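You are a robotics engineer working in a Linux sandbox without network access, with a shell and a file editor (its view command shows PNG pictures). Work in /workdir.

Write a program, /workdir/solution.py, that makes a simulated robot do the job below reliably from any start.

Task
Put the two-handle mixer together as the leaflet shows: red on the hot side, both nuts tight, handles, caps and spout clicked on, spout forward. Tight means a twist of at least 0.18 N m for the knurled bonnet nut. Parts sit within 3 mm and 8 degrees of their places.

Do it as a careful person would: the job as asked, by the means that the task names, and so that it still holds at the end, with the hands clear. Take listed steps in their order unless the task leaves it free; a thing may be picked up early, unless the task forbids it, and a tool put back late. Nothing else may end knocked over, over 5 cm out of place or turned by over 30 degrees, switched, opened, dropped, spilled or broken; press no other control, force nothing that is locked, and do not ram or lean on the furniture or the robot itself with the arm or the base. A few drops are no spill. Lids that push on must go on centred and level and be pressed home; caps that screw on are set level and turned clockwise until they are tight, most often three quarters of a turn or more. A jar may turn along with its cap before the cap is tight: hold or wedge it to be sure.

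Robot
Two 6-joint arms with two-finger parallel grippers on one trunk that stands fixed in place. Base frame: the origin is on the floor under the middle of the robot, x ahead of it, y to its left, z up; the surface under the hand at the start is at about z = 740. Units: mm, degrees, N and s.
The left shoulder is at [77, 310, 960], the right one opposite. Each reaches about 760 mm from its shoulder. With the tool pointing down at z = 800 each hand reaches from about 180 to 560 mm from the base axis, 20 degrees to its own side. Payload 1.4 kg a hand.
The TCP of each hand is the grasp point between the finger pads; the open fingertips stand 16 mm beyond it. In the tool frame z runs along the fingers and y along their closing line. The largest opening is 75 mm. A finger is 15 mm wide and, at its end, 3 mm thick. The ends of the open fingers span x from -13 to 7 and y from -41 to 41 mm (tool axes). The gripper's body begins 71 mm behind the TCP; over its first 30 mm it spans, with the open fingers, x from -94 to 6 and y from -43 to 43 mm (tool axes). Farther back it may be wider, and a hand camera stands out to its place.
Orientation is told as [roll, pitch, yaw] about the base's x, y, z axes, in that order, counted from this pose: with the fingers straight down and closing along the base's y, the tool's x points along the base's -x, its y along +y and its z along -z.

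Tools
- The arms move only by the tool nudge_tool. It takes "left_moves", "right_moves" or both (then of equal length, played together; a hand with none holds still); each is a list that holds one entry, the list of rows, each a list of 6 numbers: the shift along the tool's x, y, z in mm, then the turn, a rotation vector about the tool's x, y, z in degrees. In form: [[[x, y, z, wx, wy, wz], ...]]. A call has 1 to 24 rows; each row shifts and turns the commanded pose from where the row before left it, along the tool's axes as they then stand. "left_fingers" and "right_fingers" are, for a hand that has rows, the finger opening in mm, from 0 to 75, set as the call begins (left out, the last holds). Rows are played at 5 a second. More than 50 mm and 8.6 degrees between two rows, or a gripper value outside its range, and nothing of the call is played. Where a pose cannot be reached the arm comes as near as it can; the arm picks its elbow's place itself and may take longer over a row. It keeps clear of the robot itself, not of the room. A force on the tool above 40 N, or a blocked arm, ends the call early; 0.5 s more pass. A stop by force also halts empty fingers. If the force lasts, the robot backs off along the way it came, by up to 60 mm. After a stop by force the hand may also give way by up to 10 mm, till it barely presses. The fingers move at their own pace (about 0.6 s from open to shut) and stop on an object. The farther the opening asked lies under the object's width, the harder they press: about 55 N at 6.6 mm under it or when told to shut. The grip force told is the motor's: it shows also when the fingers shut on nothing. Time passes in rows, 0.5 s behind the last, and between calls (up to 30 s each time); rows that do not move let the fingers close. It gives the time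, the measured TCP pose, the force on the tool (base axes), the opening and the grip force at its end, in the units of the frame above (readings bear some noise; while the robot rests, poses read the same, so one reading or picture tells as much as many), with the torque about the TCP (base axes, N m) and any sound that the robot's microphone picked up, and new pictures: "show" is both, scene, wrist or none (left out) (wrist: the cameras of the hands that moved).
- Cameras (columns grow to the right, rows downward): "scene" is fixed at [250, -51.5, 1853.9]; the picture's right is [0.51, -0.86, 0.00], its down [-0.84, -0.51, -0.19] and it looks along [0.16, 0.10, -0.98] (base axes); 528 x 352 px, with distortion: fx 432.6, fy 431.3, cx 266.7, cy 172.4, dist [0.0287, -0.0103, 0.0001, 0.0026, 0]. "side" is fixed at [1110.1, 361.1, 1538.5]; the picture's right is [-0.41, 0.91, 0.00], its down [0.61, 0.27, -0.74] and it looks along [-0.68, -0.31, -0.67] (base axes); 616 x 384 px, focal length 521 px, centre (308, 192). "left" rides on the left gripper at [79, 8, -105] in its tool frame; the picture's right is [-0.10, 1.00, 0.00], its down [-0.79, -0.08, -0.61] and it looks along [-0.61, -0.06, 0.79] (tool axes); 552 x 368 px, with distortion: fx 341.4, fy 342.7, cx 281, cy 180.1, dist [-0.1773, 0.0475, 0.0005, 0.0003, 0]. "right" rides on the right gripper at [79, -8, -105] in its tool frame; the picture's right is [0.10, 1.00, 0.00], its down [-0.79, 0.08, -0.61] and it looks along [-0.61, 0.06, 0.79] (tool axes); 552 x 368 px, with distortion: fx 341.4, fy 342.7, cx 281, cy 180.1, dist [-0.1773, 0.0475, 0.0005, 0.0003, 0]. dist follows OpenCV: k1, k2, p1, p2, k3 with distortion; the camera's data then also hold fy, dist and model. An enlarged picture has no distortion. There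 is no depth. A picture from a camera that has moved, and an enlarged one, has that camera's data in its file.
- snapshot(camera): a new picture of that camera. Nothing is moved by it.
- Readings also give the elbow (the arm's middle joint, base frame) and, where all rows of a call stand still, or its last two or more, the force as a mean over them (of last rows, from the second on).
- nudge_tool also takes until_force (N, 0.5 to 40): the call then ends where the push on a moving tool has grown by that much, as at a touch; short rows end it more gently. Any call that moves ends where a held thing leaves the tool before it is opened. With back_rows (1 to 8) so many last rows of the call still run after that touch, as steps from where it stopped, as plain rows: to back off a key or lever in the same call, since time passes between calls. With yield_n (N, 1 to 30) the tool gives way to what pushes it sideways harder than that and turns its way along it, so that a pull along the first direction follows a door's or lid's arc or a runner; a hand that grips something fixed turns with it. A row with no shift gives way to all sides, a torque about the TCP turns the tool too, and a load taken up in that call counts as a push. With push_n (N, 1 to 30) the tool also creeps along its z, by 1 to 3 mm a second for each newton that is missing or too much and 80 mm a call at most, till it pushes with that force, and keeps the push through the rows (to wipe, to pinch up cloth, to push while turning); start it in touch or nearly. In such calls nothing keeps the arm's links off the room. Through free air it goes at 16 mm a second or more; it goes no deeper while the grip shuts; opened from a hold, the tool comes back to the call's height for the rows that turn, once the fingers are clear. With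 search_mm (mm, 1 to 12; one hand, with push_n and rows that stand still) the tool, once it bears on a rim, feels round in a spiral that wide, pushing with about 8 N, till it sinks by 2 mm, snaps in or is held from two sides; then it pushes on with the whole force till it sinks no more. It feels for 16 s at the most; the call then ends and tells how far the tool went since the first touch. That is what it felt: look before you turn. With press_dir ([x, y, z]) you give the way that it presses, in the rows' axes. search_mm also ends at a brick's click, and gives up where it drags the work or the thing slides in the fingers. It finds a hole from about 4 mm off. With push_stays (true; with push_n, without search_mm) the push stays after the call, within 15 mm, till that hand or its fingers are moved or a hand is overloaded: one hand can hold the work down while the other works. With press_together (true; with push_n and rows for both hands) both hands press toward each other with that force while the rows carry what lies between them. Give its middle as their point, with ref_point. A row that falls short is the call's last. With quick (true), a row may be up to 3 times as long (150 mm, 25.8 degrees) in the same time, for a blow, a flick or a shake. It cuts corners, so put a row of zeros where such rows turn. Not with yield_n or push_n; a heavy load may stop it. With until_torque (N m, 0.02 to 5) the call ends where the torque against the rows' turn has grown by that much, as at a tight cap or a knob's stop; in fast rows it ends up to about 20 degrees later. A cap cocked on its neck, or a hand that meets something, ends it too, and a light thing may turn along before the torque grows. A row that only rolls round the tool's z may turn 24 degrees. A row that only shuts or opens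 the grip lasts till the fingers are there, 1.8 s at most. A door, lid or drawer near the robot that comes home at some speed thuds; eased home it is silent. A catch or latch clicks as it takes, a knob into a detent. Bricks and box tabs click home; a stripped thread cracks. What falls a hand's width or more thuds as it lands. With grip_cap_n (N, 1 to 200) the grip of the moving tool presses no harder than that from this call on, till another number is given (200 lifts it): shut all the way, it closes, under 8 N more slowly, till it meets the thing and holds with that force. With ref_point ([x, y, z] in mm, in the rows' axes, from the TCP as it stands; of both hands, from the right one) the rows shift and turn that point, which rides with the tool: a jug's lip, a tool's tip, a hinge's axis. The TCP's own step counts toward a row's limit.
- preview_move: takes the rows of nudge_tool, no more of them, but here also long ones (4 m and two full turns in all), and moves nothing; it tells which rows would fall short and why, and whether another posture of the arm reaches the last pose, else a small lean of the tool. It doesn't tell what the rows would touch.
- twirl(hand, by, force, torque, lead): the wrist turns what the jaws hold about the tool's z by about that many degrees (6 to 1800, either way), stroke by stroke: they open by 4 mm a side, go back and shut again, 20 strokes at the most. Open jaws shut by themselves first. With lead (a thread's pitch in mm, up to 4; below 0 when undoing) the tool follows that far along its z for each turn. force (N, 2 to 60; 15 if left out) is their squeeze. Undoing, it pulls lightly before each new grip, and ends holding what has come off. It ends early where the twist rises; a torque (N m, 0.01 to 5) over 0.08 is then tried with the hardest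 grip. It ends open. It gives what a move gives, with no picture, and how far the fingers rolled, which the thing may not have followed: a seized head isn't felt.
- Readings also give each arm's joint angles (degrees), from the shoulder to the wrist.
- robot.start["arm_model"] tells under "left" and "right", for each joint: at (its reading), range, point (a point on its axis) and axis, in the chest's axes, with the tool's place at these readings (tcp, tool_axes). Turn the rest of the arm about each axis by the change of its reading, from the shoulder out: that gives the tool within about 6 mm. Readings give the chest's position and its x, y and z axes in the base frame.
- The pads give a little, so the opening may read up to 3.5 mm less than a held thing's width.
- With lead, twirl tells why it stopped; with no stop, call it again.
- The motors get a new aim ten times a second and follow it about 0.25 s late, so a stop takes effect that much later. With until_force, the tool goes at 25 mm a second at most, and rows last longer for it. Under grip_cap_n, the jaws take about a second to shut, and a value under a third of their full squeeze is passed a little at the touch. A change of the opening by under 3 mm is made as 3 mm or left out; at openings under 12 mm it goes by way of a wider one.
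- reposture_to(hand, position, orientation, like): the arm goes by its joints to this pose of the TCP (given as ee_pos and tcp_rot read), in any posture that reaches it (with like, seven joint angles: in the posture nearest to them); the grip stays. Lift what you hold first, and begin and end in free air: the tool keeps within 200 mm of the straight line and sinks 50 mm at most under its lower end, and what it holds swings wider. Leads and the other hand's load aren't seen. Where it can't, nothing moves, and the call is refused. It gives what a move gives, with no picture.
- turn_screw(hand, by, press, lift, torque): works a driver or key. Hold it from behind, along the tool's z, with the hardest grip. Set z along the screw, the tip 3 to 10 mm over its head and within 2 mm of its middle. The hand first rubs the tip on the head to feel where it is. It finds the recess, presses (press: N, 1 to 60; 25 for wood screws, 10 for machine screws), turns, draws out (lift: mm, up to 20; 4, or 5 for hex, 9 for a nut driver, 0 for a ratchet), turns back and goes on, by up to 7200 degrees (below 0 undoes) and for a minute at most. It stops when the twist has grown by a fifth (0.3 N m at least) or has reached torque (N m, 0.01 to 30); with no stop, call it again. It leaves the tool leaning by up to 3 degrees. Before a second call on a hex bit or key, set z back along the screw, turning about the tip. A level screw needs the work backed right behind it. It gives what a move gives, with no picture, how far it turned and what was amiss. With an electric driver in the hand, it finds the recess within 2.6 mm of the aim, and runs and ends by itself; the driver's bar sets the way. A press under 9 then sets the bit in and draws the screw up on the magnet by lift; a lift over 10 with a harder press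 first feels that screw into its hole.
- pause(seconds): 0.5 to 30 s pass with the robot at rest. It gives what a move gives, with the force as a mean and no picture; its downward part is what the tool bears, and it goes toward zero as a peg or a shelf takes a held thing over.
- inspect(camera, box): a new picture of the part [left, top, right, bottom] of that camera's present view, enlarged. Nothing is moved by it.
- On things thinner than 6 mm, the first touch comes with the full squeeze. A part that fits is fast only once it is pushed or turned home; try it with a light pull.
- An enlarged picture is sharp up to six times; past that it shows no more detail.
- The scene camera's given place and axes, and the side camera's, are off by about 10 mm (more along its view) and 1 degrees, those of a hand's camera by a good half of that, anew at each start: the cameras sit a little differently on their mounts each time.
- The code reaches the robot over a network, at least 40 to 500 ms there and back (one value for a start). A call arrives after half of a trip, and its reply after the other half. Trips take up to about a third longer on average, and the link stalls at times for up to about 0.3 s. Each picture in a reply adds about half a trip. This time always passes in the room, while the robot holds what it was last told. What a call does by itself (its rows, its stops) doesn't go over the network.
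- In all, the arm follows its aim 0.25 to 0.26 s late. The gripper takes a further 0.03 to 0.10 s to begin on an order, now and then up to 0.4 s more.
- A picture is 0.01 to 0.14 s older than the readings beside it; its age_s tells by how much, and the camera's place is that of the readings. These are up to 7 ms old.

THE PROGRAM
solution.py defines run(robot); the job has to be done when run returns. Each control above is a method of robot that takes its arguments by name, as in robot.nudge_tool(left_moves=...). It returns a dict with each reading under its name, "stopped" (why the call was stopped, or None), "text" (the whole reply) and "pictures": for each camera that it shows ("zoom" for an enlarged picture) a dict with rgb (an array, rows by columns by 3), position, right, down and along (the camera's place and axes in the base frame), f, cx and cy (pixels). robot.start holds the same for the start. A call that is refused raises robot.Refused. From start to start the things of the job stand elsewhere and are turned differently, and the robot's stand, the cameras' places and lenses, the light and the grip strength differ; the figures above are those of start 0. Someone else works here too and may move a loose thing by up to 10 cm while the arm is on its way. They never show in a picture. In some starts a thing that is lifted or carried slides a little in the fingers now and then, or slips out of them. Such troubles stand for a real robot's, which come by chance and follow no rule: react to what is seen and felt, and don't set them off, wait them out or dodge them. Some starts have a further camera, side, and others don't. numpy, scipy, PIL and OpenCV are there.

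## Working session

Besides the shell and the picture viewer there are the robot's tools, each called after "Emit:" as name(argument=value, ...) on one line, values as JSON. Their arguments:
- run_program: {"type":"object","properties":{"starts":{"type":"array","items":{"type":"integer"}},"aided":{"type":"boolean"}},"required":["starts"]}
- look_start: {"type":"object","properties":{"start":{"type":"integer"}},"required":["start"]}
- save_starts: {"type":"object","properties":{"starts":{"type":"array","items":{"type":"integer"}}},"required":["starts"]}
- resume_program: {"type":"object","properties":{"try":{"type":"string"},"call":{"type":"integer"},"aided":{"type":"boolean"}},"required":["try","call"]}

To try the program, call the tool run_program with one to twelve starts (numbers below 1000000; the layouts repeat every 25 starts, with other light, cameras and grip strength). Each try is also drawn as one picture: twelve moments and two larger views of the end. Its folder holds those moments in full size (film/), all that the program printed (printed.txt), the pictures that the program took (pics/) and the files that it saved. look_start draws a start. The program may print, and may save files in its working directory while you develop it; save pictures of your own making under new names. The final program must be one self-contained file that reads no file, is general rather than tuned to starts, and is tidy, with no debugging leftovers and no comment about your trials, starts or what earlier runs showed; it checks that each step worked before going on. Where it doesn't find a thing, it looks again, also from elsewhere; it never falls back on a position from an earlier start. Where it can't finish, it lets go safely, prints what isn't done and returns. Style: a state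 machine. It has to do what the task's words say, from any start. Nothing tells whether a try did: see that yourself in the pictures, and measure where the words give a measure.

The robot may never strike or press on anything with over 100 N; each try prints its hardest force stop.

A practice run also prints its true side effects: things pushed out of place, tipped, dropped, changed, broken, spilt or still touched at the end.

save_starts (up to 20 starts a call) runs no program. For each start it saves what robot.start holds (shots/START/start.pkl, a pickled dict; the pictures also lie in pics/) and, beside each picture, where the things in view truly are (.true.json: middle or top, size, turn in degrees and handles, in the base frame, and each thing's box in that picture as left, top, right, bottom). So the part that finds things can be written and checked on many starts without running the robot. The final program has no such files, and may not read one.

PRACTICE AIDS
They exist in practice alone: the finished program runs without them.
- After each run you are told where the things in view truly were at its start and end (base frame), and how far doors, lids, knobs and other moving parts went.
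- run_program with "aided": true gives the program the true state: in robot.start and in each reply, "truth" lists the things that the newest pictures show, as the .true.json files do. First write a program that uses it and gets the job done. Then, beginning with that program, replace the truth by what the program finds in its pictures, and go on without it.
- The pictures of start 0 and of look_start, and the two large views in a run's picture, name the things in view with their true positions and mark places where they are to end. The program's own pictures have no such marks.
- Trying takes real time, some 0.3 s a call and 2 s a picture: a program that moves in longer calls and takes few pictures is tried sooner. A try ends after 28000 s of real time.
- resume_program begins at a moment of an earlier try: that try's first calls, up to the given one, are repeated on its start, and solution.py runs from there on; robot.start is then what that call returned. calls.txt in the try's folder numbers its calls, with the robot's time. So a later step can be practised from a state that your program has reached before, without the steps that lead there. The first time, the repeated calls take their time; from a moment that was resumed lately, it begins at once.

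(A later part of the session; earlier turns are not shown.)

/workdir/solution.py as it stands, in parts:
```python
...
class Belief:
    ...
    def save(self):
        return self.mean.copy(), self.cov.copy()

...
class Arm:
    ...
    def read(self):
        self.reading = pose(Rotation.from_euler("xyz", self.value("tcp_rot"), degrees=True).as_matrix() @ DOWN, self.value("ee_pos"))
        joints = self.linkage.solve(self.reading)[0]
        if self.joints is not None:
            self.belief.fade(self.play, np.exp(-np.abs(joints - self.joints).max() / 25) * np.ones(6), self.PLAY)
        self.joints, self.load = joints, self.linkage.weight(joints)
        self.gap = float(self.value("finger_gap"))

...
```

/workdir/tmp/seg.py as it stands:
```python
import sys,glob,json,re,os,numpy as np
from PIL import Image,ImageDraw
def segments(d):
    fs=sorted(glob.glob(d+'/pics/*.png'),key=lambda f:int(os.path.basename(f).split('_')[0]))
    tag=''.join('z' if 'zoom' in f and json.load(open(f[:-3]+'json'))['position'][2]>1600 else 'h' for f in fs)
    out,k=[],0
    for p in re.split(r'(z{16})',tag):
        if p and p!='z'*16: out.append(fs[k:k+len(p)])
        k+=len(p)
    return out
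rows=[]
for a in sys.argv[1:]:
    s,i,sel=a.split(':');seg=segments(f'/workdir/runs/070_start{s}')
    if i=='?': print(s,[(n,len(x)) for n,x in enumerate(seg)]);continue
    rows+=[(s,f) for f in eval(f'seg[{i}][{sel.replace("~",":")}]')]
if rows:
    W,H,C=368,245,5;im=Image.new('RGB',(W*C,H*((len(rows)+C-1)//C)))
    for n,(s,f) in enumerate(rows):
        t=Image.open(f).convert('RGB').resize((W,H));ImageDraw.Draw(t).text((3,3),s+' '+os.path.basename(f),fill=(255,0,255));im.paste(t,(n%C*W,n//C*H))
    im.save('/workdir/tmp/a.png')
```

Emit:
run_program(starts=[512,513,514,515,516,517,518,519,520,521,522,523], aided=false)

```text
start 512: the program ran to its end; ended at 1657 s after 1205 calls; force stops 0; side effects: none; picture: runs/072_start512/film.png
truly, at the start (base frame, mm): faucet body middle [508.0, 3.0, 783.0], turned -87.0 degrees; rubber seat middle [423.0, 202.0, 749.0], turned 59.0 degrees; hot cartridge middle [600.0, 280.0, 775.0], turned -90.0 degrees; cover bell middle [525.0, 340.0, 768.0], turned -90.0 degrees; rubber seat middle [448.0, -320.0, 749.0], turned -92.0 degrees; cold cartridge middle [605.0, -260.0, 775.0], turned -92.0 degrees; cover bell middle [532.0, -202.0, 768.0], turned -92.0 degrees; drain lift rod middle [600.0, 210.0, 794.0], turned -90.0 degrees; knurled bonnet nut middle [429.0, 268.0, 752.0], turned -148.0 degrees; red banded handle middle [501.0, 224.0, 759.0], turned 103.0 degrees; hot index cap middle [326.0, 297.0, 748.0], turned 36.0 degrees; knurled bonnet nut middle [432.0, -257.0, 752.0], turned 108.0 degrees; blue banded handle middle [529.0, -282.0, 759.0], turned -92.0 degrees; cold index cap middle [396.0, -170.0, 748.0], turned -179.0 degrees; faucet spout middle [566.0, -329.0,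 801.0], turned -92.0 degrees; faucet tray middle [525.0, 280.0, 754.0], turned -90.0 degrees
truly, at the end (base frame, mm): faucet body middle [318.0, 0.0, 783.0], turned -76.0 degrees; rubber seat middle [300.0, 74.0, 797.0], turned 12.0 degrees; hot cartridge middle [300.0, 74.0, 833.0], turned -136.0 degrees; cover bell middle [300.0, 75.0, 816.0], turned -167.0 degrees; rubber seat middle [335.0, -74.0, 797.0], turned -93.0 degrees; cold cartridge middle [336.0, -73.0, 833.0], turned -49.0 degrees; cover bell middle [337.0, -73.0, 816.0], turned -63.0 degrees; drain lift rod middle [341.0, 5.0, 842.0], turned -94.0 degrees; knurled bonnet nut middle [300.0, 74.0, 827.0], turned 159.0 degrees; red banded handle middle [300.0, 74.0, 864.0], turned 72.0 degrees; hot index cap middle [300.0, 74.0, 881.0], turned -11.0 degrees; knurled bonnet nut middle [336.0, -74.0, 827.0], turned -157.0 degrees; blue banded handle middle [336.0, -73.0, 864.0], turned -123.0 degrees; cold index cap middle [336.0, -73.0, 881.0], turned -135.0 degrees; faucet spout middle [284.0, -8.0, 850.0], turned -76.0 degrees; faucet tray middle [525.0, 280.0, 754.0], turned -90.0 degrees
The hot nut is tight at 0.31 N m.
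Trouble: the cold nut is not where it was.
The cold nut is tight at 0.38 N m.
Trouble: the left hand was stopped on its way.
The mixer is put together.

start 513: the program ran to its end; ended at 1402 s after 1152 calls; force stops 0; side effects: none; picture: runs/072_start513/film.png
truly, at the start (base frame, mm): faucet body middle [495.0, -61.0, 783.0], turned -92.0 degrees; rubber seat middle [411.0, 88.0, 745.0], turned 178.0 degrees; hot cartridge middle [600.0, 230.0, 775.0], turned -90.0 degrees; cover bell middle [525.0, 290.0, 768.0], turned -90.0 degrees; rubber seat middle [445.0, -380.0, 749.0], turned -90.0 degrees; cold cartridge middle [600.0, -315.0, 775.0], turned -90.0 degrees; cover bell middle [525.0, -260.0, 768.0], turned -90.0 degrees; drain lift rod middle [600.0, 160.0, 794.0], turned -90.0 degrees; knurled bonnet nut middle [450.0, 230.0, 752.0], turned -90.0 degrees; red banded handle middle [462.0, 161.0, 759.0], turned -120.0 degrees; hot index cap middle [247.0, 269.0, 748.0], turned 120.0 degrees; knurled bonnet nut middle [434.0, -268.0, 752.0], turned 83.0 degrees; blue banded handle middle [525.0, -340.0, 759.0], turned -90.0 degrees; cold index cap middle [382.0, -216.0, 748.0], turned -17.0 degrees; faucet spout middle [564.0, -385.0, 801.0], turned -90.0 degrees; faucet fittings tray middle [525.0, -320.0, 754.0], turned -90.0 degrees
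truly, at the end (base frame, mm): faucet body middle [294.0, -6.0, 783.0], turned -92.0 degrees; rubber seat middle [296.0, 69.0, 797.0], turned 166.0 degrees; hot cartridge middle [296.0, 69.0, 833.0], turned -118.0 degrees; cover bell middle [295.0, 70.0, 816.0], turned -133.0 degrees; rubber seat middle [291.0, -82.0, 797.0], turned 15.0 degrees; cold cartridge middle [291.0, -82.0, 833.0], turned -53.0 degrees; cover bell middle [291.0, -82.0, 816.0], turned -52.0 degrees; drain lift rod middle [318.0, -9.0, 842.0], turned -108.0 degrees; knurled bonnet nut middle [296.0, 70.0, 827.0], turned -124.0 degrees; red banded handle middle [296.0, 69.0, 864.0], turned -133.0 degrees; hot index cap middle [296.0, 69.0, 881.0], turned 123.0 degrees; knurled bonnet nut middle [291.0, -82.0, 827.0], turned 122.0 degrees; blue banded handle middle [291.0, -82.0, 864.0], turned -127.0 degrees; cold index cap middle [291.0, -82.0, 881.0], turned 5.0 degrees; faucet spout middle [259.0, -5.0, 850.0], turned -92.0 degrees; faucet fittings tray middle [523.0, -319.0, 754.0], turned -90.0 degrees
The hot nut is tight at 0.29 N m.
The cold nut is tight at 0.36 N m.
The mixer is put together.

start 514: the program ran to its end; ended at 1582 s after 1235 calls; force stops 0; side effects: none; picture: runs/072_start514/film.png
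truly, at the start (base frame, mm): faucet body middle [541.0, 12.0, 783.0], turned 75.0 degrees; rubber seat middle [429.0, 140.0, 745.0], turned 68.0 degrees; hot cartridge middle [600.0, 280.0, 775.0], turned -90.0 degrees; cover bell middle [525.0, 340.0, 768.0], turned -90.0 degrees; rubber seat middle [445.0, -330.0, 749.0], turned -90.0 degrees; cold cartridge middle [600.0, -265.0, 775.0], turned -90.0 degrees; cover bell middle [525.0, -210.0, 768.0], turned -90.0 degrees; drain lift rod middle [600.0, 210.0, 794.0], turned -90.0 degrees; knurled bonnet nut middle [381.0, 188.0, 748.0], turned -176.0 degrees; red banded handle middle [508.0, 219.0, 759.0], turned -136.0 degrees; hot index cap middle [364.0, 393.0, 748.0], turned 122.0 degrees; knurled bonnet nut middle [450.0, -270.0, 752.0], turned -90.0 degrees; blue banded handle middle [525.0, -290.0, 759.0], turned -90.0 degrees; cold index cap middle [384.0, -196.0, 748.0], turned -84.0 degrees; faucet spout middle [564.0, -335.0, 801.0], turned -90.0 degrees; faucet tray middle [525.0, 280.0, 754.0], turned -90.0 degrees
truly, at the end (base frame, mm): faucet body middle [302.0, -11.0, 783.0], turned -85.0 degrees; rubber seat middle [295.0, 65.0, 797.0], turned 70.0 degrees; hot cartridge middle [295.0, 65.0, 833.0], turned -134.0 degrees; cover bell middle [294.0, 65.0, 816.0], turned -135.0 degrees; cold cartridge middle [309.0, -86.0, 833.0], turned -49.0 degrees; cover bell middle [310.0, -87.0, 816.0], turned -66.0 degrees; drain lift rod middle [326.0, -10.0, 842.0], turned -100.0 degrees; knurled bonnet nut middle [295.0, 65.0, 827.0], turned 146.0 degrees; red banded handle middle [295.0, 65.0, 864.0], turned 180.0 degrees; hot index cap middle [295.0, 65.0, 881.0], turned 60.0 degrees; blue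 banded handle middle [309.0, -86.0, 864.0], turned -127.0 degrees; cold index cap middle [309.0, -86.0, 881.0], turned -60.0 degrees; faucet spout middle [268.0, -14.0, 850.0], turned -84.0 degrees; faucet tray middle [525.0, 280.0, 754.0], turned -90.0 degrees; faucet fittings tray middle [523.0, -270.0, 754.0], turned -90.0 degrees
Trouble: the cold seat is not where it was.
The hot nut is tight at 0.35 N m.
The cold nut is tight at 0.30 N m.
The mixer is put together.

start 515: the program ran to its end; ended at 1535 s after 1134 calls; force stops 0; side effects: none; picture: runs/072_start515/film.png
truly, at the start (base frame, mm): faucet body middle [561.0, 20.0, 783.0], turned -90.0 degrees; rubber seat middle [378.0, 168.0, 745.0], turned -157.0 degrees; hot cartridge middle [600.0, 280.0, 775.0], turned -90.0 degrees; cover bell middle [525.0, 340.0, 768.0], turned -90.0 degrees; rubber seat middle [445.0, -330.0, 749.0], turned -90.0 degrees; cold cartridge middle [600.0, -265.0, 775.0], turned -90.0 degrees; cover bell middle [525.0, -210.0, 768.0], turned -90.0 degrees; drain lift rod middle [600.0, 210.0, 794.0], turned -90.0 degrees; knurled bonnet nut middle [444.0, 261.0, 752.0], turned -10.0 degrees; red banded handle middle [512.0, 222.0, 759.0], turned 114.0 degrees; hot index cap middle [304.0, 412.0, 748.0], turned -157.0 degrees; knurled bonnet nut middle [424.0, -257.0, 752.0], turned -13.0 degrees; blue banded handle middle [525.0, -290.0, 759.0], turned -90.0 degrees; cold index cap middle [296.0, -166.0, 748.0], turned 82.0 degrees; faucet spout middle [564.0, -335.0, 801.0], turned -90.0 degrees; faucet fittings tray middle [525.0, -270.0, 754.0], turned -90.0 degrees
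truly, at the end (base frame, mm): faucet body middle [311.0, 1.0, 783.0], turned -93.0 degrees; rubber seat middle [315.0, 77.0, 797.0], turned -163.0 degrees; hot cartridge middle [315.0, 77.0, 833.0], turned -133.0 degrees; cover bell middle [315.0, 77.0, 816.0], turned -134.0 degrees; rubber seat middle [306.0, -75.0, 797.0], turned -108.0 degrees; cold cartridge middle [306.0, -75.0, 833.0], turned -43.0 degrees; cover bell middle [307.0, -75.0, 816.0], turned -58.0 degrees; drain lift rod middle [333.0, -2.0, 842.0], turned -108.0 degrees; knurled bonnet nut middle [315.0, 77.0, 827.0], turned -77.0 degrees; red banded handle middle [315.0, 77.0, 864.0], turned 86.0 degrees; hot index cap middle [315.0, 77.0, 881.0], turned 129.0 degrees; knurled bonnet nut middle [307.0, -75.0, 827.0], turned 24.0 degrees; blue banded handle middle [306.0, -75.0, 864.0], turned -118.0 degrees; cold index cap middle [306.0, -75.0, 881.0], turned 114.0 degrees; faucet spout middle [276.0, 3.0, 850.0], turned -93.0 degrees; faucet fittings tray middle [522.0, -270.0, 754.0], turned -91.0 degrees
The hot nut is tight at 0.38 N m.
The cold nut is tight at 0.32 N m.
The mixer is put together.

start 516: the program ran to its end; ended at 1738 s after 1204 calls; force stops 0; side effects: none; picture: runs/072_start516/film.png
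truly, at the start (base frame, mm): faucet body middle [553.0, -110.0, 783.0], turned -147.0 degrees; rubber seat middle [474.0, 152.0, 749.0], turned -43.0 degrees; hot cartridge middle [650.0, 180.0, 775.0], turned -90.0 degrees; cover bell middle [575.0, 240.0, 768.0], turned -90.0 degrees; rubber seat middle [478.0, -419.0, 749.0], turned -94.0 degrees; cold cartridge middle [637.0, -365.0, 775.0], turned -94.0 degrees; cover bell middle [566.0, -305.0, 768.0], turned -94.0 degrees; drain lift rod middle [650.0, 110.0, 794.0], turned -90.0 degrees; knurled bonnet nut middle [427.0, 76.0, 748.0], turned 133.0 degrees; red banded handle middle [510.0, 48.0, 755.0], turned -7.0 degrees; hot index cap middle [417.0, 303.0, 748.0], turned 18.0 degrees; knurled bonnet nut middle [487.0, -360.0, 752.0], turned -94.0 degrees; blue banded handle middle [561.0, -385.0, 759.0], turned -94.0 degrees; cold index cap middle [499.0, -267.0, 752.0], turned 49.0 degrees; faucet spout middle [596.0, -432.0, 801.0], turned -94.0 degrees; faucet fittings tray middle [562.0, -365.0, 754.0], turned -94.0 degrees
truly, at the end (base frame, mm): faucet body middle [274.0, -26.0, 783.0], turned -92.0 degrees; rubber seat middle [276.0, 50.0, 797.0], turned -95.0 degrees; hot cartridge middle [276.0, 50.0, 833.0], turned -127.0 degrees; cover bell middle [276.0, 51.0, 816.0], turned -142.0 degrees; cold cartridge middle [272.0, -101.0, 833.0], turned -47.0 degrees; cover bell middle [272.0, -102.0, 816.0], turned -46.0 degrees; drain lift rod middle [297.0, -29.0, 842.0], turned -78.0 degrees; knurled bonnet nut middle [276.0, 50.0, 827.0], turned 104.0 degrees; red banded handle middle [276.0, 50.0, 864.0], turned 17.0 degrees; hot index cap middle [276.0, 50.0, 881.0], turned -34.0 degrees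; knurled bonnet nut middle [271.0, -102.0, 827.0], turned -56.0 degrees; blue banded handle middle [272.0, -101.0, 864.0], turned -120.0 degrees; cold index cap middle [272.0, -101.0, 881.0], turned 8.0 degrees; faucet spout middle [239.0, -25.0, 850.0], turned -91.0 degrees; faucet fittings tray middle [558.0, -362.0, 754.0], turned -94.0 degrees
The hot nut is tight at 0.29 N m.
The cold nut is tight at 0.45 N m.
The mixer is put together.

start 517: the program ran to its end; ended at 1530 s after 1227 calls; force stops 0; side effects: none; picture: runs/072_start517/film.png
truly, at the start (base frame, mm): faucet body middle [500.0, 67.0, 783.0], turned -85.0 degrees; rubber seat middle [382.0, 187.0, 745.0], turned 121.0 degrees; hot cartridge middle [604.0, 335.0, 775.0], turned -93.0 degrees; cover bell middle [533.0, 399.0, 768.0], turned -93.0 degrees; rubber seat middle [445.0, -280.0, 749.0], turned -90.0 degrees; cold cartridge middle [600.0, -215.0, 775.0], turned -90.0 degrees; cover bell middle [525.0, -160.0, 768.0], turned -90.0 degrees; drain lift rod middle [600.0, 265.0, 794.0], turned -93.0 degrees; knurled bonnet nut middle [444.0, 315.0, 752.0], turned 3.0 degrees; red banded handle middle [526.0, 254.0, 759.0], turned -77.0 degrees; hot index cap middle [261.0, 343.0, 748.0], turned 106.0 degrees; knurled bonnet nut middle [380.0, -183.0, 748.0], turned 176.0 degrees; blue banded handle middle [525.0, -240.0, 759.0], turned -90.0 degrees; cold index cap middle [424.0, -125.0, 752.0], turned -31.0 degrees; faucet spout middle [564.0, -285.0, 801.0], turned -90.0 degrees; faucet tray middle [529.0, 339.0, 754.0], turned -93.0 degrees
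truly, at the end (base frame, mm): faucet body middle [297.0, 7.0, 783.0], turned -85.0 degrees; rubber seat middle [290.0, 83.0, 797.0], turned 90.0 degrees; hot cartridge middle [291.0, 83.0, 833.0], turned -140.0 degrees; cover bell middle [290.0, 84.0, 816.0], turned -154.0 degrees; rubber seat middle [304.0, -68.0, 797.0], turned 82.0 degrees; cold cartridge middle [304.0, -68.0, 833.0], turned -46.0 degrees; cover bell middle [304.0, -68.0, 816.0], turned -60.0 degrees; drain lift rod middle [321.0, 8.0, 842.0], turned -121.0 degrees; knurled bonnet nut middle [291.0, 83.0, 827.0], turned -50.0 degrees; red banded handle middle [291.0, 83.0, 864.0], turned -48.0 degrees; hot index cap middle [291.0, 83.0, 881.0], turned 15.0 degrees; knurled bonnet nut middle [304.0, -68.0, 827.0], turned -174.0 degrees; blue banded handle middle [304.0, -68.0, 864.0], turned -120.0 degrees; cold index cap middle [304.0, -68.0, 881.0], turned -16.0 degrees; faucet spout middle [263.0, 4.0, 850.0], turned -85.0 degrees; faucet tray middle [529.0, 339.0, 754.0], turned -94.0 degrees
Trouble: the cold seat is not where it was.
The hot nut is tight at 0.30 N m.
The cold nut is tight at 0.47 N m.
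The mixer is put together.

start 518: the program ran to its end; ended at 1708 s after 1221 calls; force stops 0; side effects: none; picture: runs/072_start518/film.png
truly, at the start (base frame, mm): faucet body middle [517.0, 10.0, 783.0], turned -95.0 degrees; rubber seat middle [394.0, 147.0, 745.0], turned -125.0 degrees; hot cartridge middle [613.0, 286.0, 775.0], turned -90.0 degrees; cover bell middle [539.0, 346.0, 768.0], turned -90.0 degrees; rubber seat middle [445.0, -330.0, 749.0], turned -90.0 degrees; cold cartridge middle [600.0, -265.0, 775.0], turned -90.0 degrees; cover bell middle [525.0, -210.0, 768.0], turned -90.0 degrees; drain lift rod middle [613.0, 216.0, 794.0], turned -90.0 degrees; knurled bonnet nut middle [441.0, 274.0, 752.0], turned 127.0 degrees; red banded handle middle [556.0, 199.0, 759.0], turned 116.0 degrees; hot index cap middle [288.0, 326.0, 748.0], turned -94.0 degrees; knurled bonnet nut middle [342.0, -133.0, 748.0], turned 101.0 degrees; blue banded handle middle [525.0, -290.0, 759.0], turned -90.0 degrees; cold index cap middle [425.0, -276.0, 752.0], turned 86.0 degrees; faucet spout middle [564.0, -335.0, 801.0], turned -90.0 degrees; faucet fittings tray middle [525.0, -270.0, 754.0], turned -90.0 degrees
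truly, at the end (base frame, mm): faucet body middle [302.0, 27.0, 783.0], turned -86.0 degrees; rubber seat middle [296.0, 103.0, 797.0], turned -177.0 degrees; hot cartridge middle [297.0, 102.0, 833.0], turned -126.0 degrees; cover bell middle [296.0, 103.0, 816.0], turned -127.0 degrees; rubber seat middle [307.0, -49.0, 797.0], turned -91.0 degrees; cold cartridge middle [307.0, -49.0, 833.0], turned -46.0 degrees; cover bell middle [307.0, -50.0, 816.0], turned -60.0 degrees; drain lift rod middle [325.0, 29.0, 842.0], turned -91.0 degrees; knurled bonnet nut middle [296.0, 102.0, 827.0], turned 57.0 degrees; red banded handle middle [297.0, 102.0, 864.0], turned -175.0 degrees; hot index cap middle [297.0, 102.0, 881.0], turned -144.0 degrees; knurled bonnet nut middle [307.0, -49.0, 827.0], turned 130.0 degrees; blue banded handle middle [307.0, -49.0, 864.0], turned -121.0 degrees; cold index cap middle [307.0, -49.0, 881.0], turned 130.0 degrees; faucet spout middle [267.0, 24.0, 850.0], turned -86.0 degrees; faucet fittings tray middle [523.0, -269.0, 754.0], turned -90.0 degrees
Trouble: the hot nut is not where it was.
The hot nut is tight at 0.29 N m.
The cold nut is tight at 0.35 N m.
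The mixer is put together.

start 519: the program ran to its end; ended at 2170 s after 1318 calls; force stops 0; side effects: none; picture: runs/072_start519/film.png
truly, at the start (base frame, mm): faucet body middle [529.0, -125.0, 783.0], turned -151.0 degrees; rubber seat middle [434.0, 142.0, 749.0], turned 104.0 degrees; hot cartridge middle [600.0, 180.0, 775.0], turned -90.0 degrees; cover bell middle [525.0, 240.0, 768.0], turned -90.0 degrees; rubber seat middle [446.0, -427.0, 749.0], turned -90.0 degrees; cold cartridge middle [602.0, -363.0, 775.0], turned -90.0 degrees; cover bell middle [527.0, -307.0, 768.0], turned -90.0 degrees; drain lift rod middle [600.0, 110.0, 794.0], turned -90.0 degrees; knurled bonnet nut middle [377.0, 92.0, 748.0], turned -147.0 degrees; red banded handle middle [525.0, 160.0, 759.0], turned -90.0 degrees; hot index cap middle [362.0, 327.0, 748.0], turned -22.0 degrees; knurled bonnet nut middle [430.0, -288.0, 752.0], turned 164.0 degrees; blue banded handle middle [526.0, -387.0, 759.0], turned -90.0 degrees; cold index cap middle [383.0, -366.0, 748.0], turned 106.0 degrees; faucet spout middle [565.0, -433.0, 801.0], turned -90.0 degrees; faucet fittings tray middle [527.0, -367.0, 754.0], turned -91.0 degrees
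truly, at the end (base frame, mm): faucet body middle [282.0, -60.0, 783.0], turned -94.0 degrees; rubber seat middle [287.0, 16.0, 797.0], turned 148.0 degrees; hot cartridge middle [287.0, 15.0, 833.0], turned -130.0 degrees; cover bell middle [286.0, 16.0, 816.0], turned -144.0 degrees; rubber seat middle [277.0, -135.0, 797.0], turned 6.0 degrees; cold cartridge middle [277.0, -135.0, 833.0], turned -54.0 degrees; cover bell middle [277.0, -136.0, 816.0], turned -54.0 degrees; drain lift rod middle [306.0, -63.0, 842.0], turned -99.0 degrees; knurled bonnet nut middle [287.0, 16.0, 827.0], turned 165.0 degrees; red banded handle middle [287.0, 15.0, 864.0], turned -158.0 degrees; hot index cap middle [287.0, 15.0, 881.0], turned -111.0 degrees; knurled bonnet nut middle [277.0, -136.0, 827.0], turned 176.0 degrees; blue banded handle middle [277.0, -135.0, 864.0], turned -129.0 degrees; cold index cap middle [277.0, -135.0, 881.0], turned 158.0 degrees; faucet spout middle [247.0, -58.0, 850.0], turned -93.0 degrees; faucet fittings tray middle [524.0, -366.0, 754.0], turned -91.0 degrees
Trouble: the hot seat is not where it was.
The hot nut is tight at 0.33 N m.
The cold nut is tight at 0.36 N m.
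Trouble: the fingers did not close cleanly on the hot cap.
Trouble: the rod is not to be seen over its place.
Trouble: the rod is not seen to be in its place.
The mixer is put together.

start 520: the program ran to its end; ended at 1777 s after 1246 calls; force stops 0; side effects: none; picture: runs/072_start520/film.png
truly, at the start (base frame, mm): faucet body middle [521.0, -73.0, 783.0], turned 47.0 degrees; rubber seat middle [376.0, 102.0, 745.0], turned -23.0 degrees; hot cartridge middle [600.0, 180.0, 775.0], turned -90.0 degrees; cover bell middle [525.0, 240.0, 768.0], turned -90.0 degrees; rubber seat middle [445.0, -430.0, 749.0], turned -90.0 degrees; cold cartridge middle [600.0, -365.0, 775.0], turned -90.0 degrees; cover bell middle [525.0, -310.0, 768.0], turned -90.0 degrees; drain lift rod middle [600.0, 110.0, 794.0], turned -90.0 degrees; knurled bonnet nut middle [293.0, 200.0, 748.0], turned 154.0 degrees; red banded handle middle [512.0, 154.0, 759.0], turned 81.0 degrees; hot index cap middle [370.0, 236.0, 748.0], turned -109.0 degrees; knurled bonnet nut middle [383.0, -335.0, 748.0], turned 7.0 degrees; blue banded handle middle [525.0, -390.0, 759.0], turned -90.0 degrees; cold index cap middle [466.0, -240.0, 748.0], turned 147.0 degrees; faucet spout middle [564.0, -435.0, 801.0], turned -90.0 degrees; faucet fittings tray middle [525.0, -370.0, 754.0], turned -90.0 degrees
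truly, at the end (base frame, mm): faucet body middle [282.0, -3.0, 783.0], turned -88.0 degrees; rubber seat middle [279.0, 72.0, 797.0], turned -74.0 degrees; hot cartridge middle [279.0, 72.0, 833.0], turned -124.0 degrees; cover bell middle [279.0, 73.0, 816.0], turned -139.0 degrees; rubber seat middle [285.0, -79.0, 797.0], turned 12.0 degrees; cold cartridge middle [285.0, -79.0, 833.0], turned -48.0 degrees; cover bell middle [285.0, -80.0, 816.0], turned -48.0 degrees; drain lift rod middle [305.0, -3.0, 842.0], turned -95.0 degrees; knurled bonnet nut middle [279.0, 73.0, 827.0], turned 128.0 degrees; red banded handle middle [279.0, 72.0, 864.0], turned 63.0 degrees; hot index cap middle [279.0, 72.0, 881.0], turned -142.0 degrees; knurled bonnet nut middle [285.0, -79.0, 827.0], turned 40.0 degrees; blue banded handle middle [285.0, -79.0, 864.0], turned -123.0 degrees; cold index cap middle [285.0, -79.0, 881.0], turned 115.0 degrees; faucet spout middle [247.0, -5.0, 850.0], turned -87.0 degrees; faucet fittings tray middle [523.0, -369.0, 754.0], turned -90.0 degrees
Trouble: the hot seat is not where it was.
The hot nut is tight at 0.33 N m.
The cold nut is tight at 0.45 N m.
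The mixer is put together.

start 521: the program ran to its end; ended at 1584 s after 1193 calls; force stops 0; side effects: none; picture: runs/072_start521/film.png
truly, at the start (base frame, mm): faucet body middle [523.0, -106.0, 783.0], turned 41.0 degrees; rubber seat middle [395.0, 205.0, 745.0], turned -110.0 degrees; hot cartridge middle [600.0, 180.0, 775.0], turned -90.0 degrees; cover bell middle [525.0, 240.0, 768.0], turned -90.0 degrees; rubber seat middle [445.0, -430.0, 749.0], turned -90.0 degrees; cold cartridge middle [600.0, -365.0, 775.0], turned -90.0 degrees; cover bell middle [525.0, -310.0, 768.0], turned -90.0 degrees; drain lift rod middle [600.0, 110.0, 794.0], turned -90.0 degrees; knurled bonnet nut middle [379.0, 67.0, 748.0], turned -114.0 degrees; red banded handle middle [498.0, 131.0, 759.0], turned 38.0 degrees; hot index cap middle [425.0, 321.0, 748.0], turned -113.0 degrees; knurled bonnet nut middle [440.0, -347.0, 752.0], turned 157.0 degrees; blue banded handle middle [525.0, -390.0, 759.0], turned -90.0 degrees; cold index cap middle [381.0, -341.0, 748.0], turned -93.0 degrees; faucet spout middle [564.0, -435.0, 801.0], turned -90.0 degrees; faucet tray middle [525.0, 180.0, 754.0], turned -90.0 degrees
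truly, at the end (base frame, mm): faucet body middle [276.0, -6.0, 783.0], turned -88.0 degrees; rubber seat middle [273.0, 69.0, 797.0], turned -158.0 degrees; hot cartridge middle [273.0, 70.0, 833.0], turned -125.0 degrees; cover bell middle [273.0, 71.0, 816.0], turned -139.0 degrees; rubber seat middle [278.0, -82.0, 797.0], turned 11.0 degrees; cold cartridge middle [278.0, -81.0, 833.0], turned -49.0 degrees; cover bell middle [278.0, -82.0, 816.0], turned -48.0 degrees; drain lift rod middle [297.0, -4.0, 842.0], turned -94.0 degrees; knurled bonnet nut middle [273.0, 70.0, 827.0], turned -104.0 degrees; red banded handle middle [273.0, 70.0, 864.0], turned 5.0 degrees; hot index cap middle [273.0, 70.0, 881.0], turned -146.0 degrees; knurled bonnet nut middle [278.0, -82.0, 827.0], turned -155.0 degrees; blue banded handle middle [278.0, -81.0, 864.0], turned -123.0 degrees; cold index cap middle [278.0, -81.0, 881.0], turned -51.0 degrees; faucet spout middle [241.0, -7.0, 850.0], turned -88.0 degrees; faucet fittings tray middle [523.0, -369.0, 754.0], turned -90.0 degrees
The hot nut is tight at 0.31 N m.
The cold nut is tight at 0.44 N m.
The mixer is put together.

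start 522: the program ran to its end; ended at 1846 s after 1243 calls; force stops 0; side effects: none; picture: runs/072_start522/film.png
truly, at the start (base frame, mm): faucet body middle [554.0, -4.0, 783.0], turned 58.0 degrees; rubber seat middle [387.0, 299.0, 745.0], turned -69.0 degrees; hot cartridge middle [599.0, 265.0, 775.0], turned -102.0 degrees; cover bell middle [538.0, 339.0, 768.0], turned -102.0 degrees; rubber seat middle [445.0, -330.0, 749.0], turned -90.0 degrees; cold cartridge middle [600.0, -265.0, 775.0], turned -90.0 degrees; cover bell middle [525.0, -210.0, 768.0], turned -90.0 degrees; drain lift rod middle [584.0, 196.0, 794.0], turned -102.0 degrees; knurled bonnet nut middle [441.0, 303.0, 752.0], turned -135.0 degrees; red banded handle middle [462.0, 234.0, 759.0], turned 163.0 degrees; hot index cap middle [396.0, 361.0, 748.0], turned 141.0 degrees; knurled bonnet nut middle [462.0, -240.0, 752.0], turned 31.0 degrees; blue banded handle middle [525.0, -290.0, 759.0], turned -90.0 degrees; cold index cap middle [395.0, -278.0, 750.0], turned 101.0 degrees; faucet spout middle [564.0, -335.0, 801.0], turned -90.0 degrees; faucet tray middle [525.0, 280.0, 754.0], turned -102.0 degrees
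truly, at the end (base frame, mm): faucet body middle [302.0, 1.0, 783.0], turned -86.0 degrees; rubber seat middle [296.0, 77.0, 797.0], turned -91.0 degrees; hot cartridge middle [297.0, 77.0, 833.0], turned -147.0 degrees; cover bell middle [296.0, 78.0, 816.0], turned -148.0 degrees; rubber seat middle [307.0, -74.0, 797.0], turned -90.0 degrees; cold cartridge middle [307.0, -74.0, 833.0], turned -46.0 degrees; cover bell middle [307.0, -74.0, 816.0], turned -61.0 degrees; drain lift rod middle [325.0, 3.0, 842.0], turned -111.0 degrees; knurled bonnet nut middle [297.0, 77.0, 827.0], turned 172.0 degrees; red banded handle middle [297.0, 77.0, 864.0], turned 132.0 degrees; hot index cap middle [297.0, 77.0, 881.0], turned 98.0 degrees; knurled bonnet nut middle [307.0, -74.0, 827.0], turned 96.0 degrees; blue banded handle middle [307.0, -74.0, 864.0], turned -121.0 degrees; cold index cap middle [307.0, -74.0, 881.0], turned 146.0 degrees; faucet spout middle [267.0, -1.0, 850.0], turned -85.0 degrees; faucet tray middle [525.0, 280.0, 754.0], turned -102.0 degrees
Trouble: the hot seat is not where it was.
The hot nut is tight at 0.35 N m.
The cold nut is tight at 0.37 N m.
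The mixer is put together.

start 523: the program ran to its end; ended at 1562 s after 1183 calls; force stops 0; side effects: none; picture: runs/072_start523/film.png
truly, at the start (base frame, mm): faucet body middle [513.0, -91.0, 783.0], turned -96.0 degrees; rubber seat middle [375.0, 200.0, 745.0], turned -147.0 degrees; hot cartridge middle [600.0, 180.0, 775.0], turned -90.0 degrees; cover bell middle [525.0, 240.0, 768.0], turned -90.0 degrees; rubber seat middle [445.0, -430.0, 749.0], turned -90.0 degrees; cold cartridge middle [600.0, -365.0, 775.0], turned -90.0 degrees; cover bell middle [525.0, -310.0, 768.0], turned -90.0 degrees; drain lift rod middle [600.0, 110.0, 794.0], turned -90.0 degrees; knurled bonnet nut middle [389.0, 36.0, 748.0], turned 36.0 degrees; red banded handle middle [525.0, 160.0, 759.0], turned -90.0 degrees; hot index cap middle [398.0, 300.0, 748.0], turned -3.0 degrees; knurled bonnet nut middle [440.0, -383.0, 752.0], turned 46.0 degrees; blue banded handle middle [525.0, -390.0, 759.0], turned -90.0 degrees; cold index cap middle [395.0, -259.0, 750.0], turned -112.0 degrees; faucet spout middle [564.0, -435.0, 801.0], turned -90.0 degrees; faucet fittings tray middle [525.0, -370.0, 754.0], turned -90.0 degrees
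truly, at the end (base frame, mm): faucet body middle [267.0, -22.0, 783.0], turned -86.0 degrees; rubber seat middle [261.0, 54.0, 797.0], turned 172.0 degrees; hot cartridge middle [261.0, 53.0, 833.0], turned -131.0 degrees; cover bell middle [261.0, 54.0, 816.0], turned -130.0 degrees; rubber seat middle [273.0, -98.0, 797.0], turned 8.0 degrees; cold cartridge middle [273.0, -98.0, 833.0], turned -32.0 degrees; cover bell middle [273.0, -98.0, 816.0], turned -46.0 degrees; drain lift rod middle [292.0, -20.0, 842.0], turned -101.0 degrees; knurled bonnet nut middle [261.0, 54.0, 827.0], turned 1.0 degrees; red banded handle middle [261.0, 53.0, 864.0], turned -161.0 degrees; hot index cap middle [261.0, 53.0, 881.0], turned -14.0 degrees; knurled bonnet nut middle [272.0, -98.0, 827.0], turned 105.0 degrees; blue banded handle middle [273.0, -98.0, 864.0], turned -120.0 degrees; cold index cap middle [273.0, -98.0, 881.0], turned -54.0 degrees; faucet spout middle [232.0, -25.0, 850.0], turned -85.0 degrees; faucet fittings tray middle [524.0, -370.0, 754.0], turned -90.0 degrees
The hot nut is tight at 0.39 N m.
The cold nut is tight at 0.32 N m.
The mixer is put together.
```

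```bash
cd /workdir; cmp solution.py runs/072_start512/solution.py && echo same; sed -i 's/070_start/072_start/' tmp/seg.py; python3 tmp/seg.py 512:?: 514:?: 519:?:; python3 - <<'P'
import glob
from PIL import Image,ImageDraw
W,H=460,307
im=Image.new('RGB',(W*4,H*3))
for n,s in enumerate(range(512,524)):
    f=sorted(glob.glob(f'runs/072_start{s}/film/*.png'))[-1]
    t=Image.open(f).convert('RGB').resize((W,H));ImageDraw.Draw(t).text((3,3),str(s),fill=(255,0,255));im.paste(t,(n%4*W,n//4*H))
im.save('tmp/b.png')
P
```

```text
same
512 [(0, 6), (1, 11), (2, 3), (3, 3), (4, 13), (5, 13), (6, 13), (7, 13), (8, 13), (9, 3), (10, 17), (11, 4), (12, 17), (13, 13), (14, 13), (15, 13), (16, 13), (17, 13), (18, 13), (19, 13)]
514 [(0, 6), (1, 12), (2, 3), (3, 3), (4, 3), (5, 3), (6, 13), (7, 4), (8, 17), (9, 13), (10, 13), (11, 13), (12, 13), (13, 13), (14, 13), (15, 13), (16, 13), (17, 13), (18, 13), (19, 13), (20, 13)]
519 [(0, 6), (1, 12), (2, 3), (3, 3), (4, 4), (5, 4), (6, 17), (7, 13), (8, 13), (9, 13), (10, 13), (11, 13), (12, 13), (13, 13), (14, 13), (15, 13), (16, 4), (17, 13), (18, 13), (19, 13), (20, 7), (21, 6), (22, 11)]
```

View /workdir/tmp/b.png

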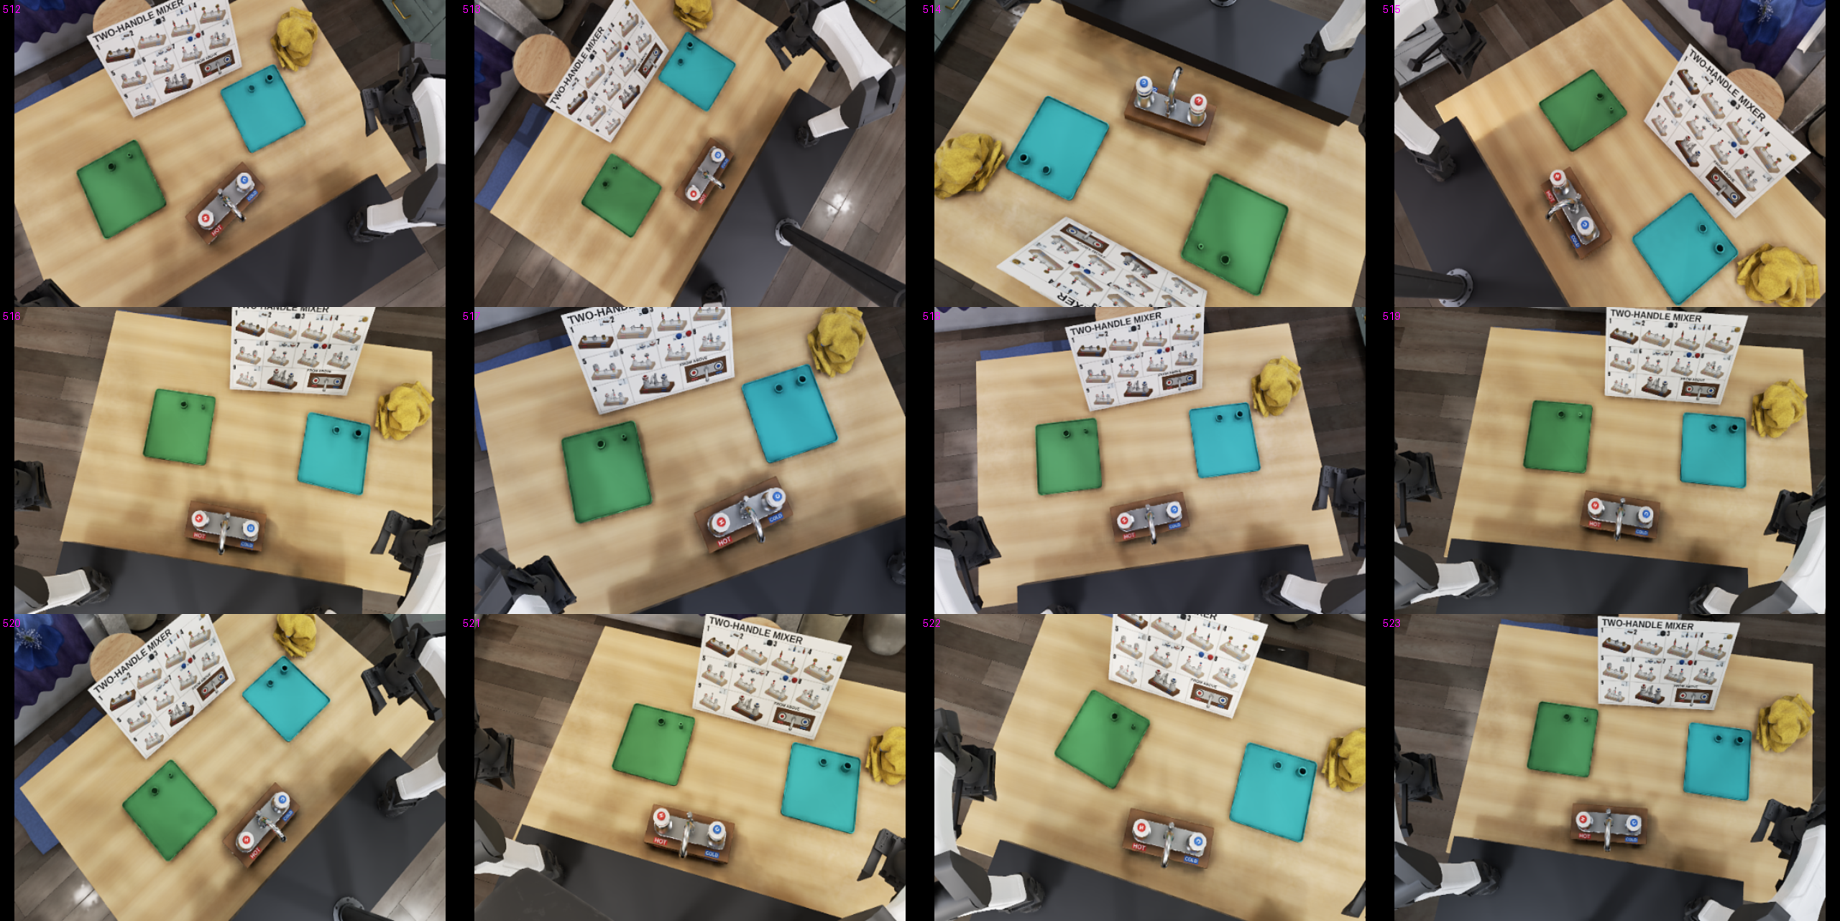

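```bash
cd /workdir && cmp solution.py tmp/release_070.py && echo same && wc -l solution.py && python3 -c "import ast;ast.parse(open('solution.py').read());print('parses')" && grep -nE "open\(|dbg|truth|pickle|imwrite|np\.save" solution.py | head; ls; sed -n 1,40p tmp/seg.py
```

```text
same
2224 solution.py
parses
dev
pics
runs
shots
solution.py
src
start0
tmp
import sys,glob,json,re,os,numpy as np
from PIL import Image,ImageDraw
def segments(d):
    fs=sorted(glob.glob(d+'/pics/*.png'),key=lambda f:int(os.path.basename(f).split('_')[0]))
    tag=''.join('z' if 'zoom' in f and json.load(open(f[:-3]+'json'))['position'][2]>1600 else 'h' for f in fs)
    out,k=[],0
    for p in re.split(r'(z{16})',tag):
        if p and p!='z'*16: out.append(fs[k:k+len(p)])
        k+=len(p)
    return out
rows=[]
for a in sys.argv[1:]:
    s,i,sel=a.split(':');seg=segments(f'/workdir/runs/072_start{s}')
    if i=='?': print(s,[(n,len(x)) for n,x in enumerate(seg)]);continue
    rows+=[(s,f) for f in eval(f'seg[{i}][{sel.replace("~",":")}]')]
if rows:
    W,H,C=368,245,5;im=Image.new('RGB',(W*C,H*((len(rows)+C-1)//C)))
    for n,(s,f) in enumerate(rows):
        t=Image.open(f).convert('RGB').resize((W,H));ImageDraw.Draw(t).text((3,3),s+' '+os.path.basename(f),fill=(255,0,255));im.paste(t,(n%C*W,n//C*H))
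    im.save('/workdir/tmp/a.png')
```

```bash
cd /workdir && python3 tmp/seg.py 512:11:1~3 512:12:0~3; ls -la tmp/a.png
```

```text
-rw-r--r-- 1 agent agent 638544 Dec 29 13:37 tmp/a.png
```

View /workdir/tmp/a.png

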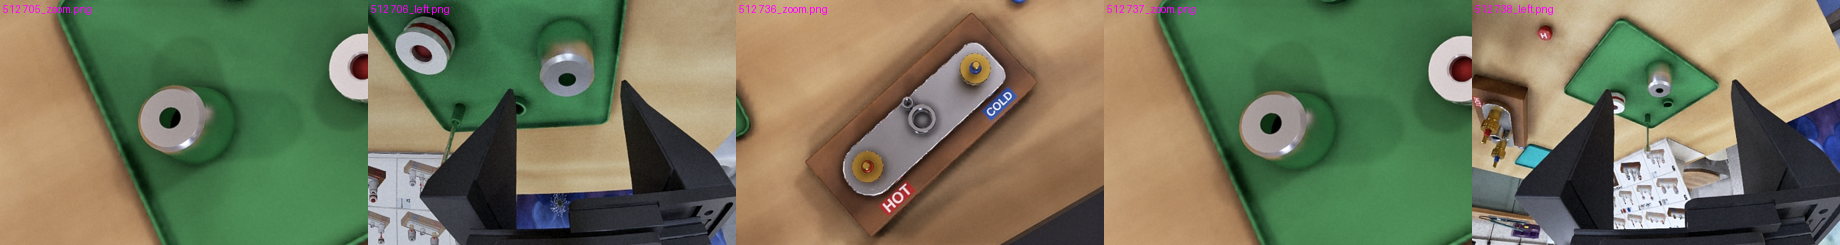

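```bash
cd /workdir && for s in $(seq 500 523); do echo "== $s"; cat runs/072_start$s/printed.txt | cut -c1-160; done; python3 tmp/seg.py 512:?:0 519:?:0
```

```text
== 500
== 501
== 502
== 503
== 504
== 505
== 506
== 507
== 508
== 509
== 510
== 511
== 512
The hot nut is tight at 0.31 N m.
Trouble: the cold nut is not where it was.
The cold nut is tight at 0.38 N m.
Trouble: the left hand was stopped on its way.
The mixer is put together.
== 513
The hot nut is tight at 0.29 N m.
The cold nut is tight at 0.36 N m.
The mixer is put together.
== 514
Trouble: the cold seat is not where it was.
The hot nut is tight at 0.35 N m.
The cold nut is tight at 0.30 N m.
The mixer is put together.
== 515
The hot nut is tight at 0.38 N m.
The cold nut is tight at 0.32 N m.
The mixer is put together.
== 516
The hot nut is tight at 0.29 N m.
The cold nut is tight at 0.45 N m.
The mixer is put together.
== 517
Trouble: the cold seat is not where it was.
The hot nut is tight at 0.30 N m.
The cold nut is tight at 0.47 N m.
The mixer is put together.
== 518
Trouble: the hot nut is not where it was.
The hot nut is tight at 0.29 N m.
The cold nut is tight at 0.35 N m.
The mixer is put together.
== 519
Trouble: the hot seat is not where it was.
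The hot nut is tight at 0.33 N m.
The cold nut is tight at 0.36 N m.
Trouble: the fingers did not close cleanly on the hot cap.
Trouble: the rod is not to be seen over its place.
Trouble: the rod is not seen to be in its place.
The mixer is put together.
== 520
Trouble: the hot seat is not where it was.
The hot nut is tight at 0.33 N m.
The cold nut is tight at 0.45 N m.
The mixer is put together.
== 521
The hot nut is tight at 0.31 N m.
The cold nut is tight at 0.44 N m.
The mixer is put together.
== 522
Trouble: the hot seat is not where it was.
The hot nut is tight at 0.35 N m.
The cold nut is tight at 0.37 N m.
The mixer is put together.
== 523
The hot nut is tight at 0.39 N m.
The cold nut is tight at 0.32 N m.
The mixer is put together.
512 [(0, 6), (1, 11), (2, 3), (3, 3), (4, 13), (5, 13), (6, 13), (7, 13), (8, 13), (9, 3), (10, 17), (11, 4), (12, 17), (13, 13), (14, 13), (15, 13), (16, 13), (17, 13), (18, 13), (19, 13)]
519 [(0, 6), (1, 12), (2, 3), (3, 3), (4, 4), (5, 4), (6, 17), (7, 13), (8, 13), (9, 13), (10, 13), (11, 13), (12, 13), (13, 13), (14, 13), (15, 13), (16, 4), (17, 13), (18, 13), (19, 13), (20, 7), (21, 6), (22, 11)]cat: runs/072_start500/printed.txt: No such file or directory
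cat: runs/072_start501/printed.txt: No such file or directory
cat: runs/072_start502/printed.txt: No such file or directory
cat: runs/072_start503/printed.txt: No such file or directory
cat: runs/072_start504/printed.txt: No such file or directory
cat: runs/072_start505/printed.txt: No such file or directory
cat: runs/072_start506/printed.txt: No such file or directory
cat: runs/072_start507/printed.txt: No such file or directory
cat: runs/072_start508/printed.txt: No such file or directory
cat: runs/072_start509/printed.txt: No such file or directory
cat: runs/072_start510/printed.txt: No such file or directory
cat: runs/072_start511/printed.txt: No such file or directory
```

```bash
cd /workdir && ls runs | tail -26; for s in $(seq 500 511); do echo "== $s"; cat runs/07?_start$s/printed.txt | cut -c1-160; done; python3 tmp/seg.py 519:20:0~7 519:21:0~6 519:22:0~11
```

```text
069_start430
070_start500
070_start501
070_start502
070_start503
070_start504
070_start505
070_start506
070_start507
070_start508
070_start509
070_start510
070_start511
071_start511
072_start512
072_start513
072_start514
072_start515
072_start516
072_start517
072_start518
072_start519
072_start520
072_start521
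072_start522
072_start523
== 500
The hot nut is tight at 0.33 N m.
The cold nut is tight at 0.48 N m.
The mixer is put together.
== 501
Trouble: the hot nut is not where it was.
The hot nut is tight at 0.37 N m.
The cold nut is tight at 0.29 N m.
The mixer is put together.
== 502
The hot nut is tight at 0.35 N m.
The cold nut is tight at 0.32 N m.
The mixer is put together.
== 503
The hot nut is tight at 0.35 N m.
The cold nut is tight at 0.34 N m.
The mixer is put together.
== 504
The hot nut is tight at 0.32 N m.
The cold nut is tight at 0.31 N m.
The mixer is put together.
== 505
The hot nut is tight at 0.34 N m.
The cold nut is tight at 0.34 N m.
The mixer is put together.
== 506
The hot nut is tight at 0.32 N m.
The cold nut is tight at 0.33 N m.
Trouble: the right hand was stopped on its way.
The mixer is put together.
== 507
The hot nut is tight at 0.32 N m.
The cold nut is tight at 0.33 N m.
Trouble: the fingers do not get round the hot handle.
The mixer is put together.
== 508
The hot nut is tight at 0.32 N m.
The cold nut is tight at 0.33 N m.
Trouble: the right hand was stopped on its way.
The mixer is put together.
== 509
The hot nut is tight at 0.29 N m.
The cold nut is tight at 0.29 N m.
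The mixer is put together.
== 510
The hot nut is tight at 0.33 N m.
Trouble: the cold nut is not where it was.
The cold nut is tight at 0.35 N m.
The mixer is put together.
== 511
Trouble: the hot seat is not where it was.
The hot nut is tight at 0.34 N m.
The cold nut is tight at 0.31 N m.
Trouble: the left hand was stopped on its way.
The mixer is put together.
Not done: hot seat, cold seat, hot cartridge, cold cartridge, hot nut, cold nut, hot bell, cold bell, hot handle, cold handle, hot cap, cold cap, spout, rod.
calls 99 real 179 s cpu 15
```

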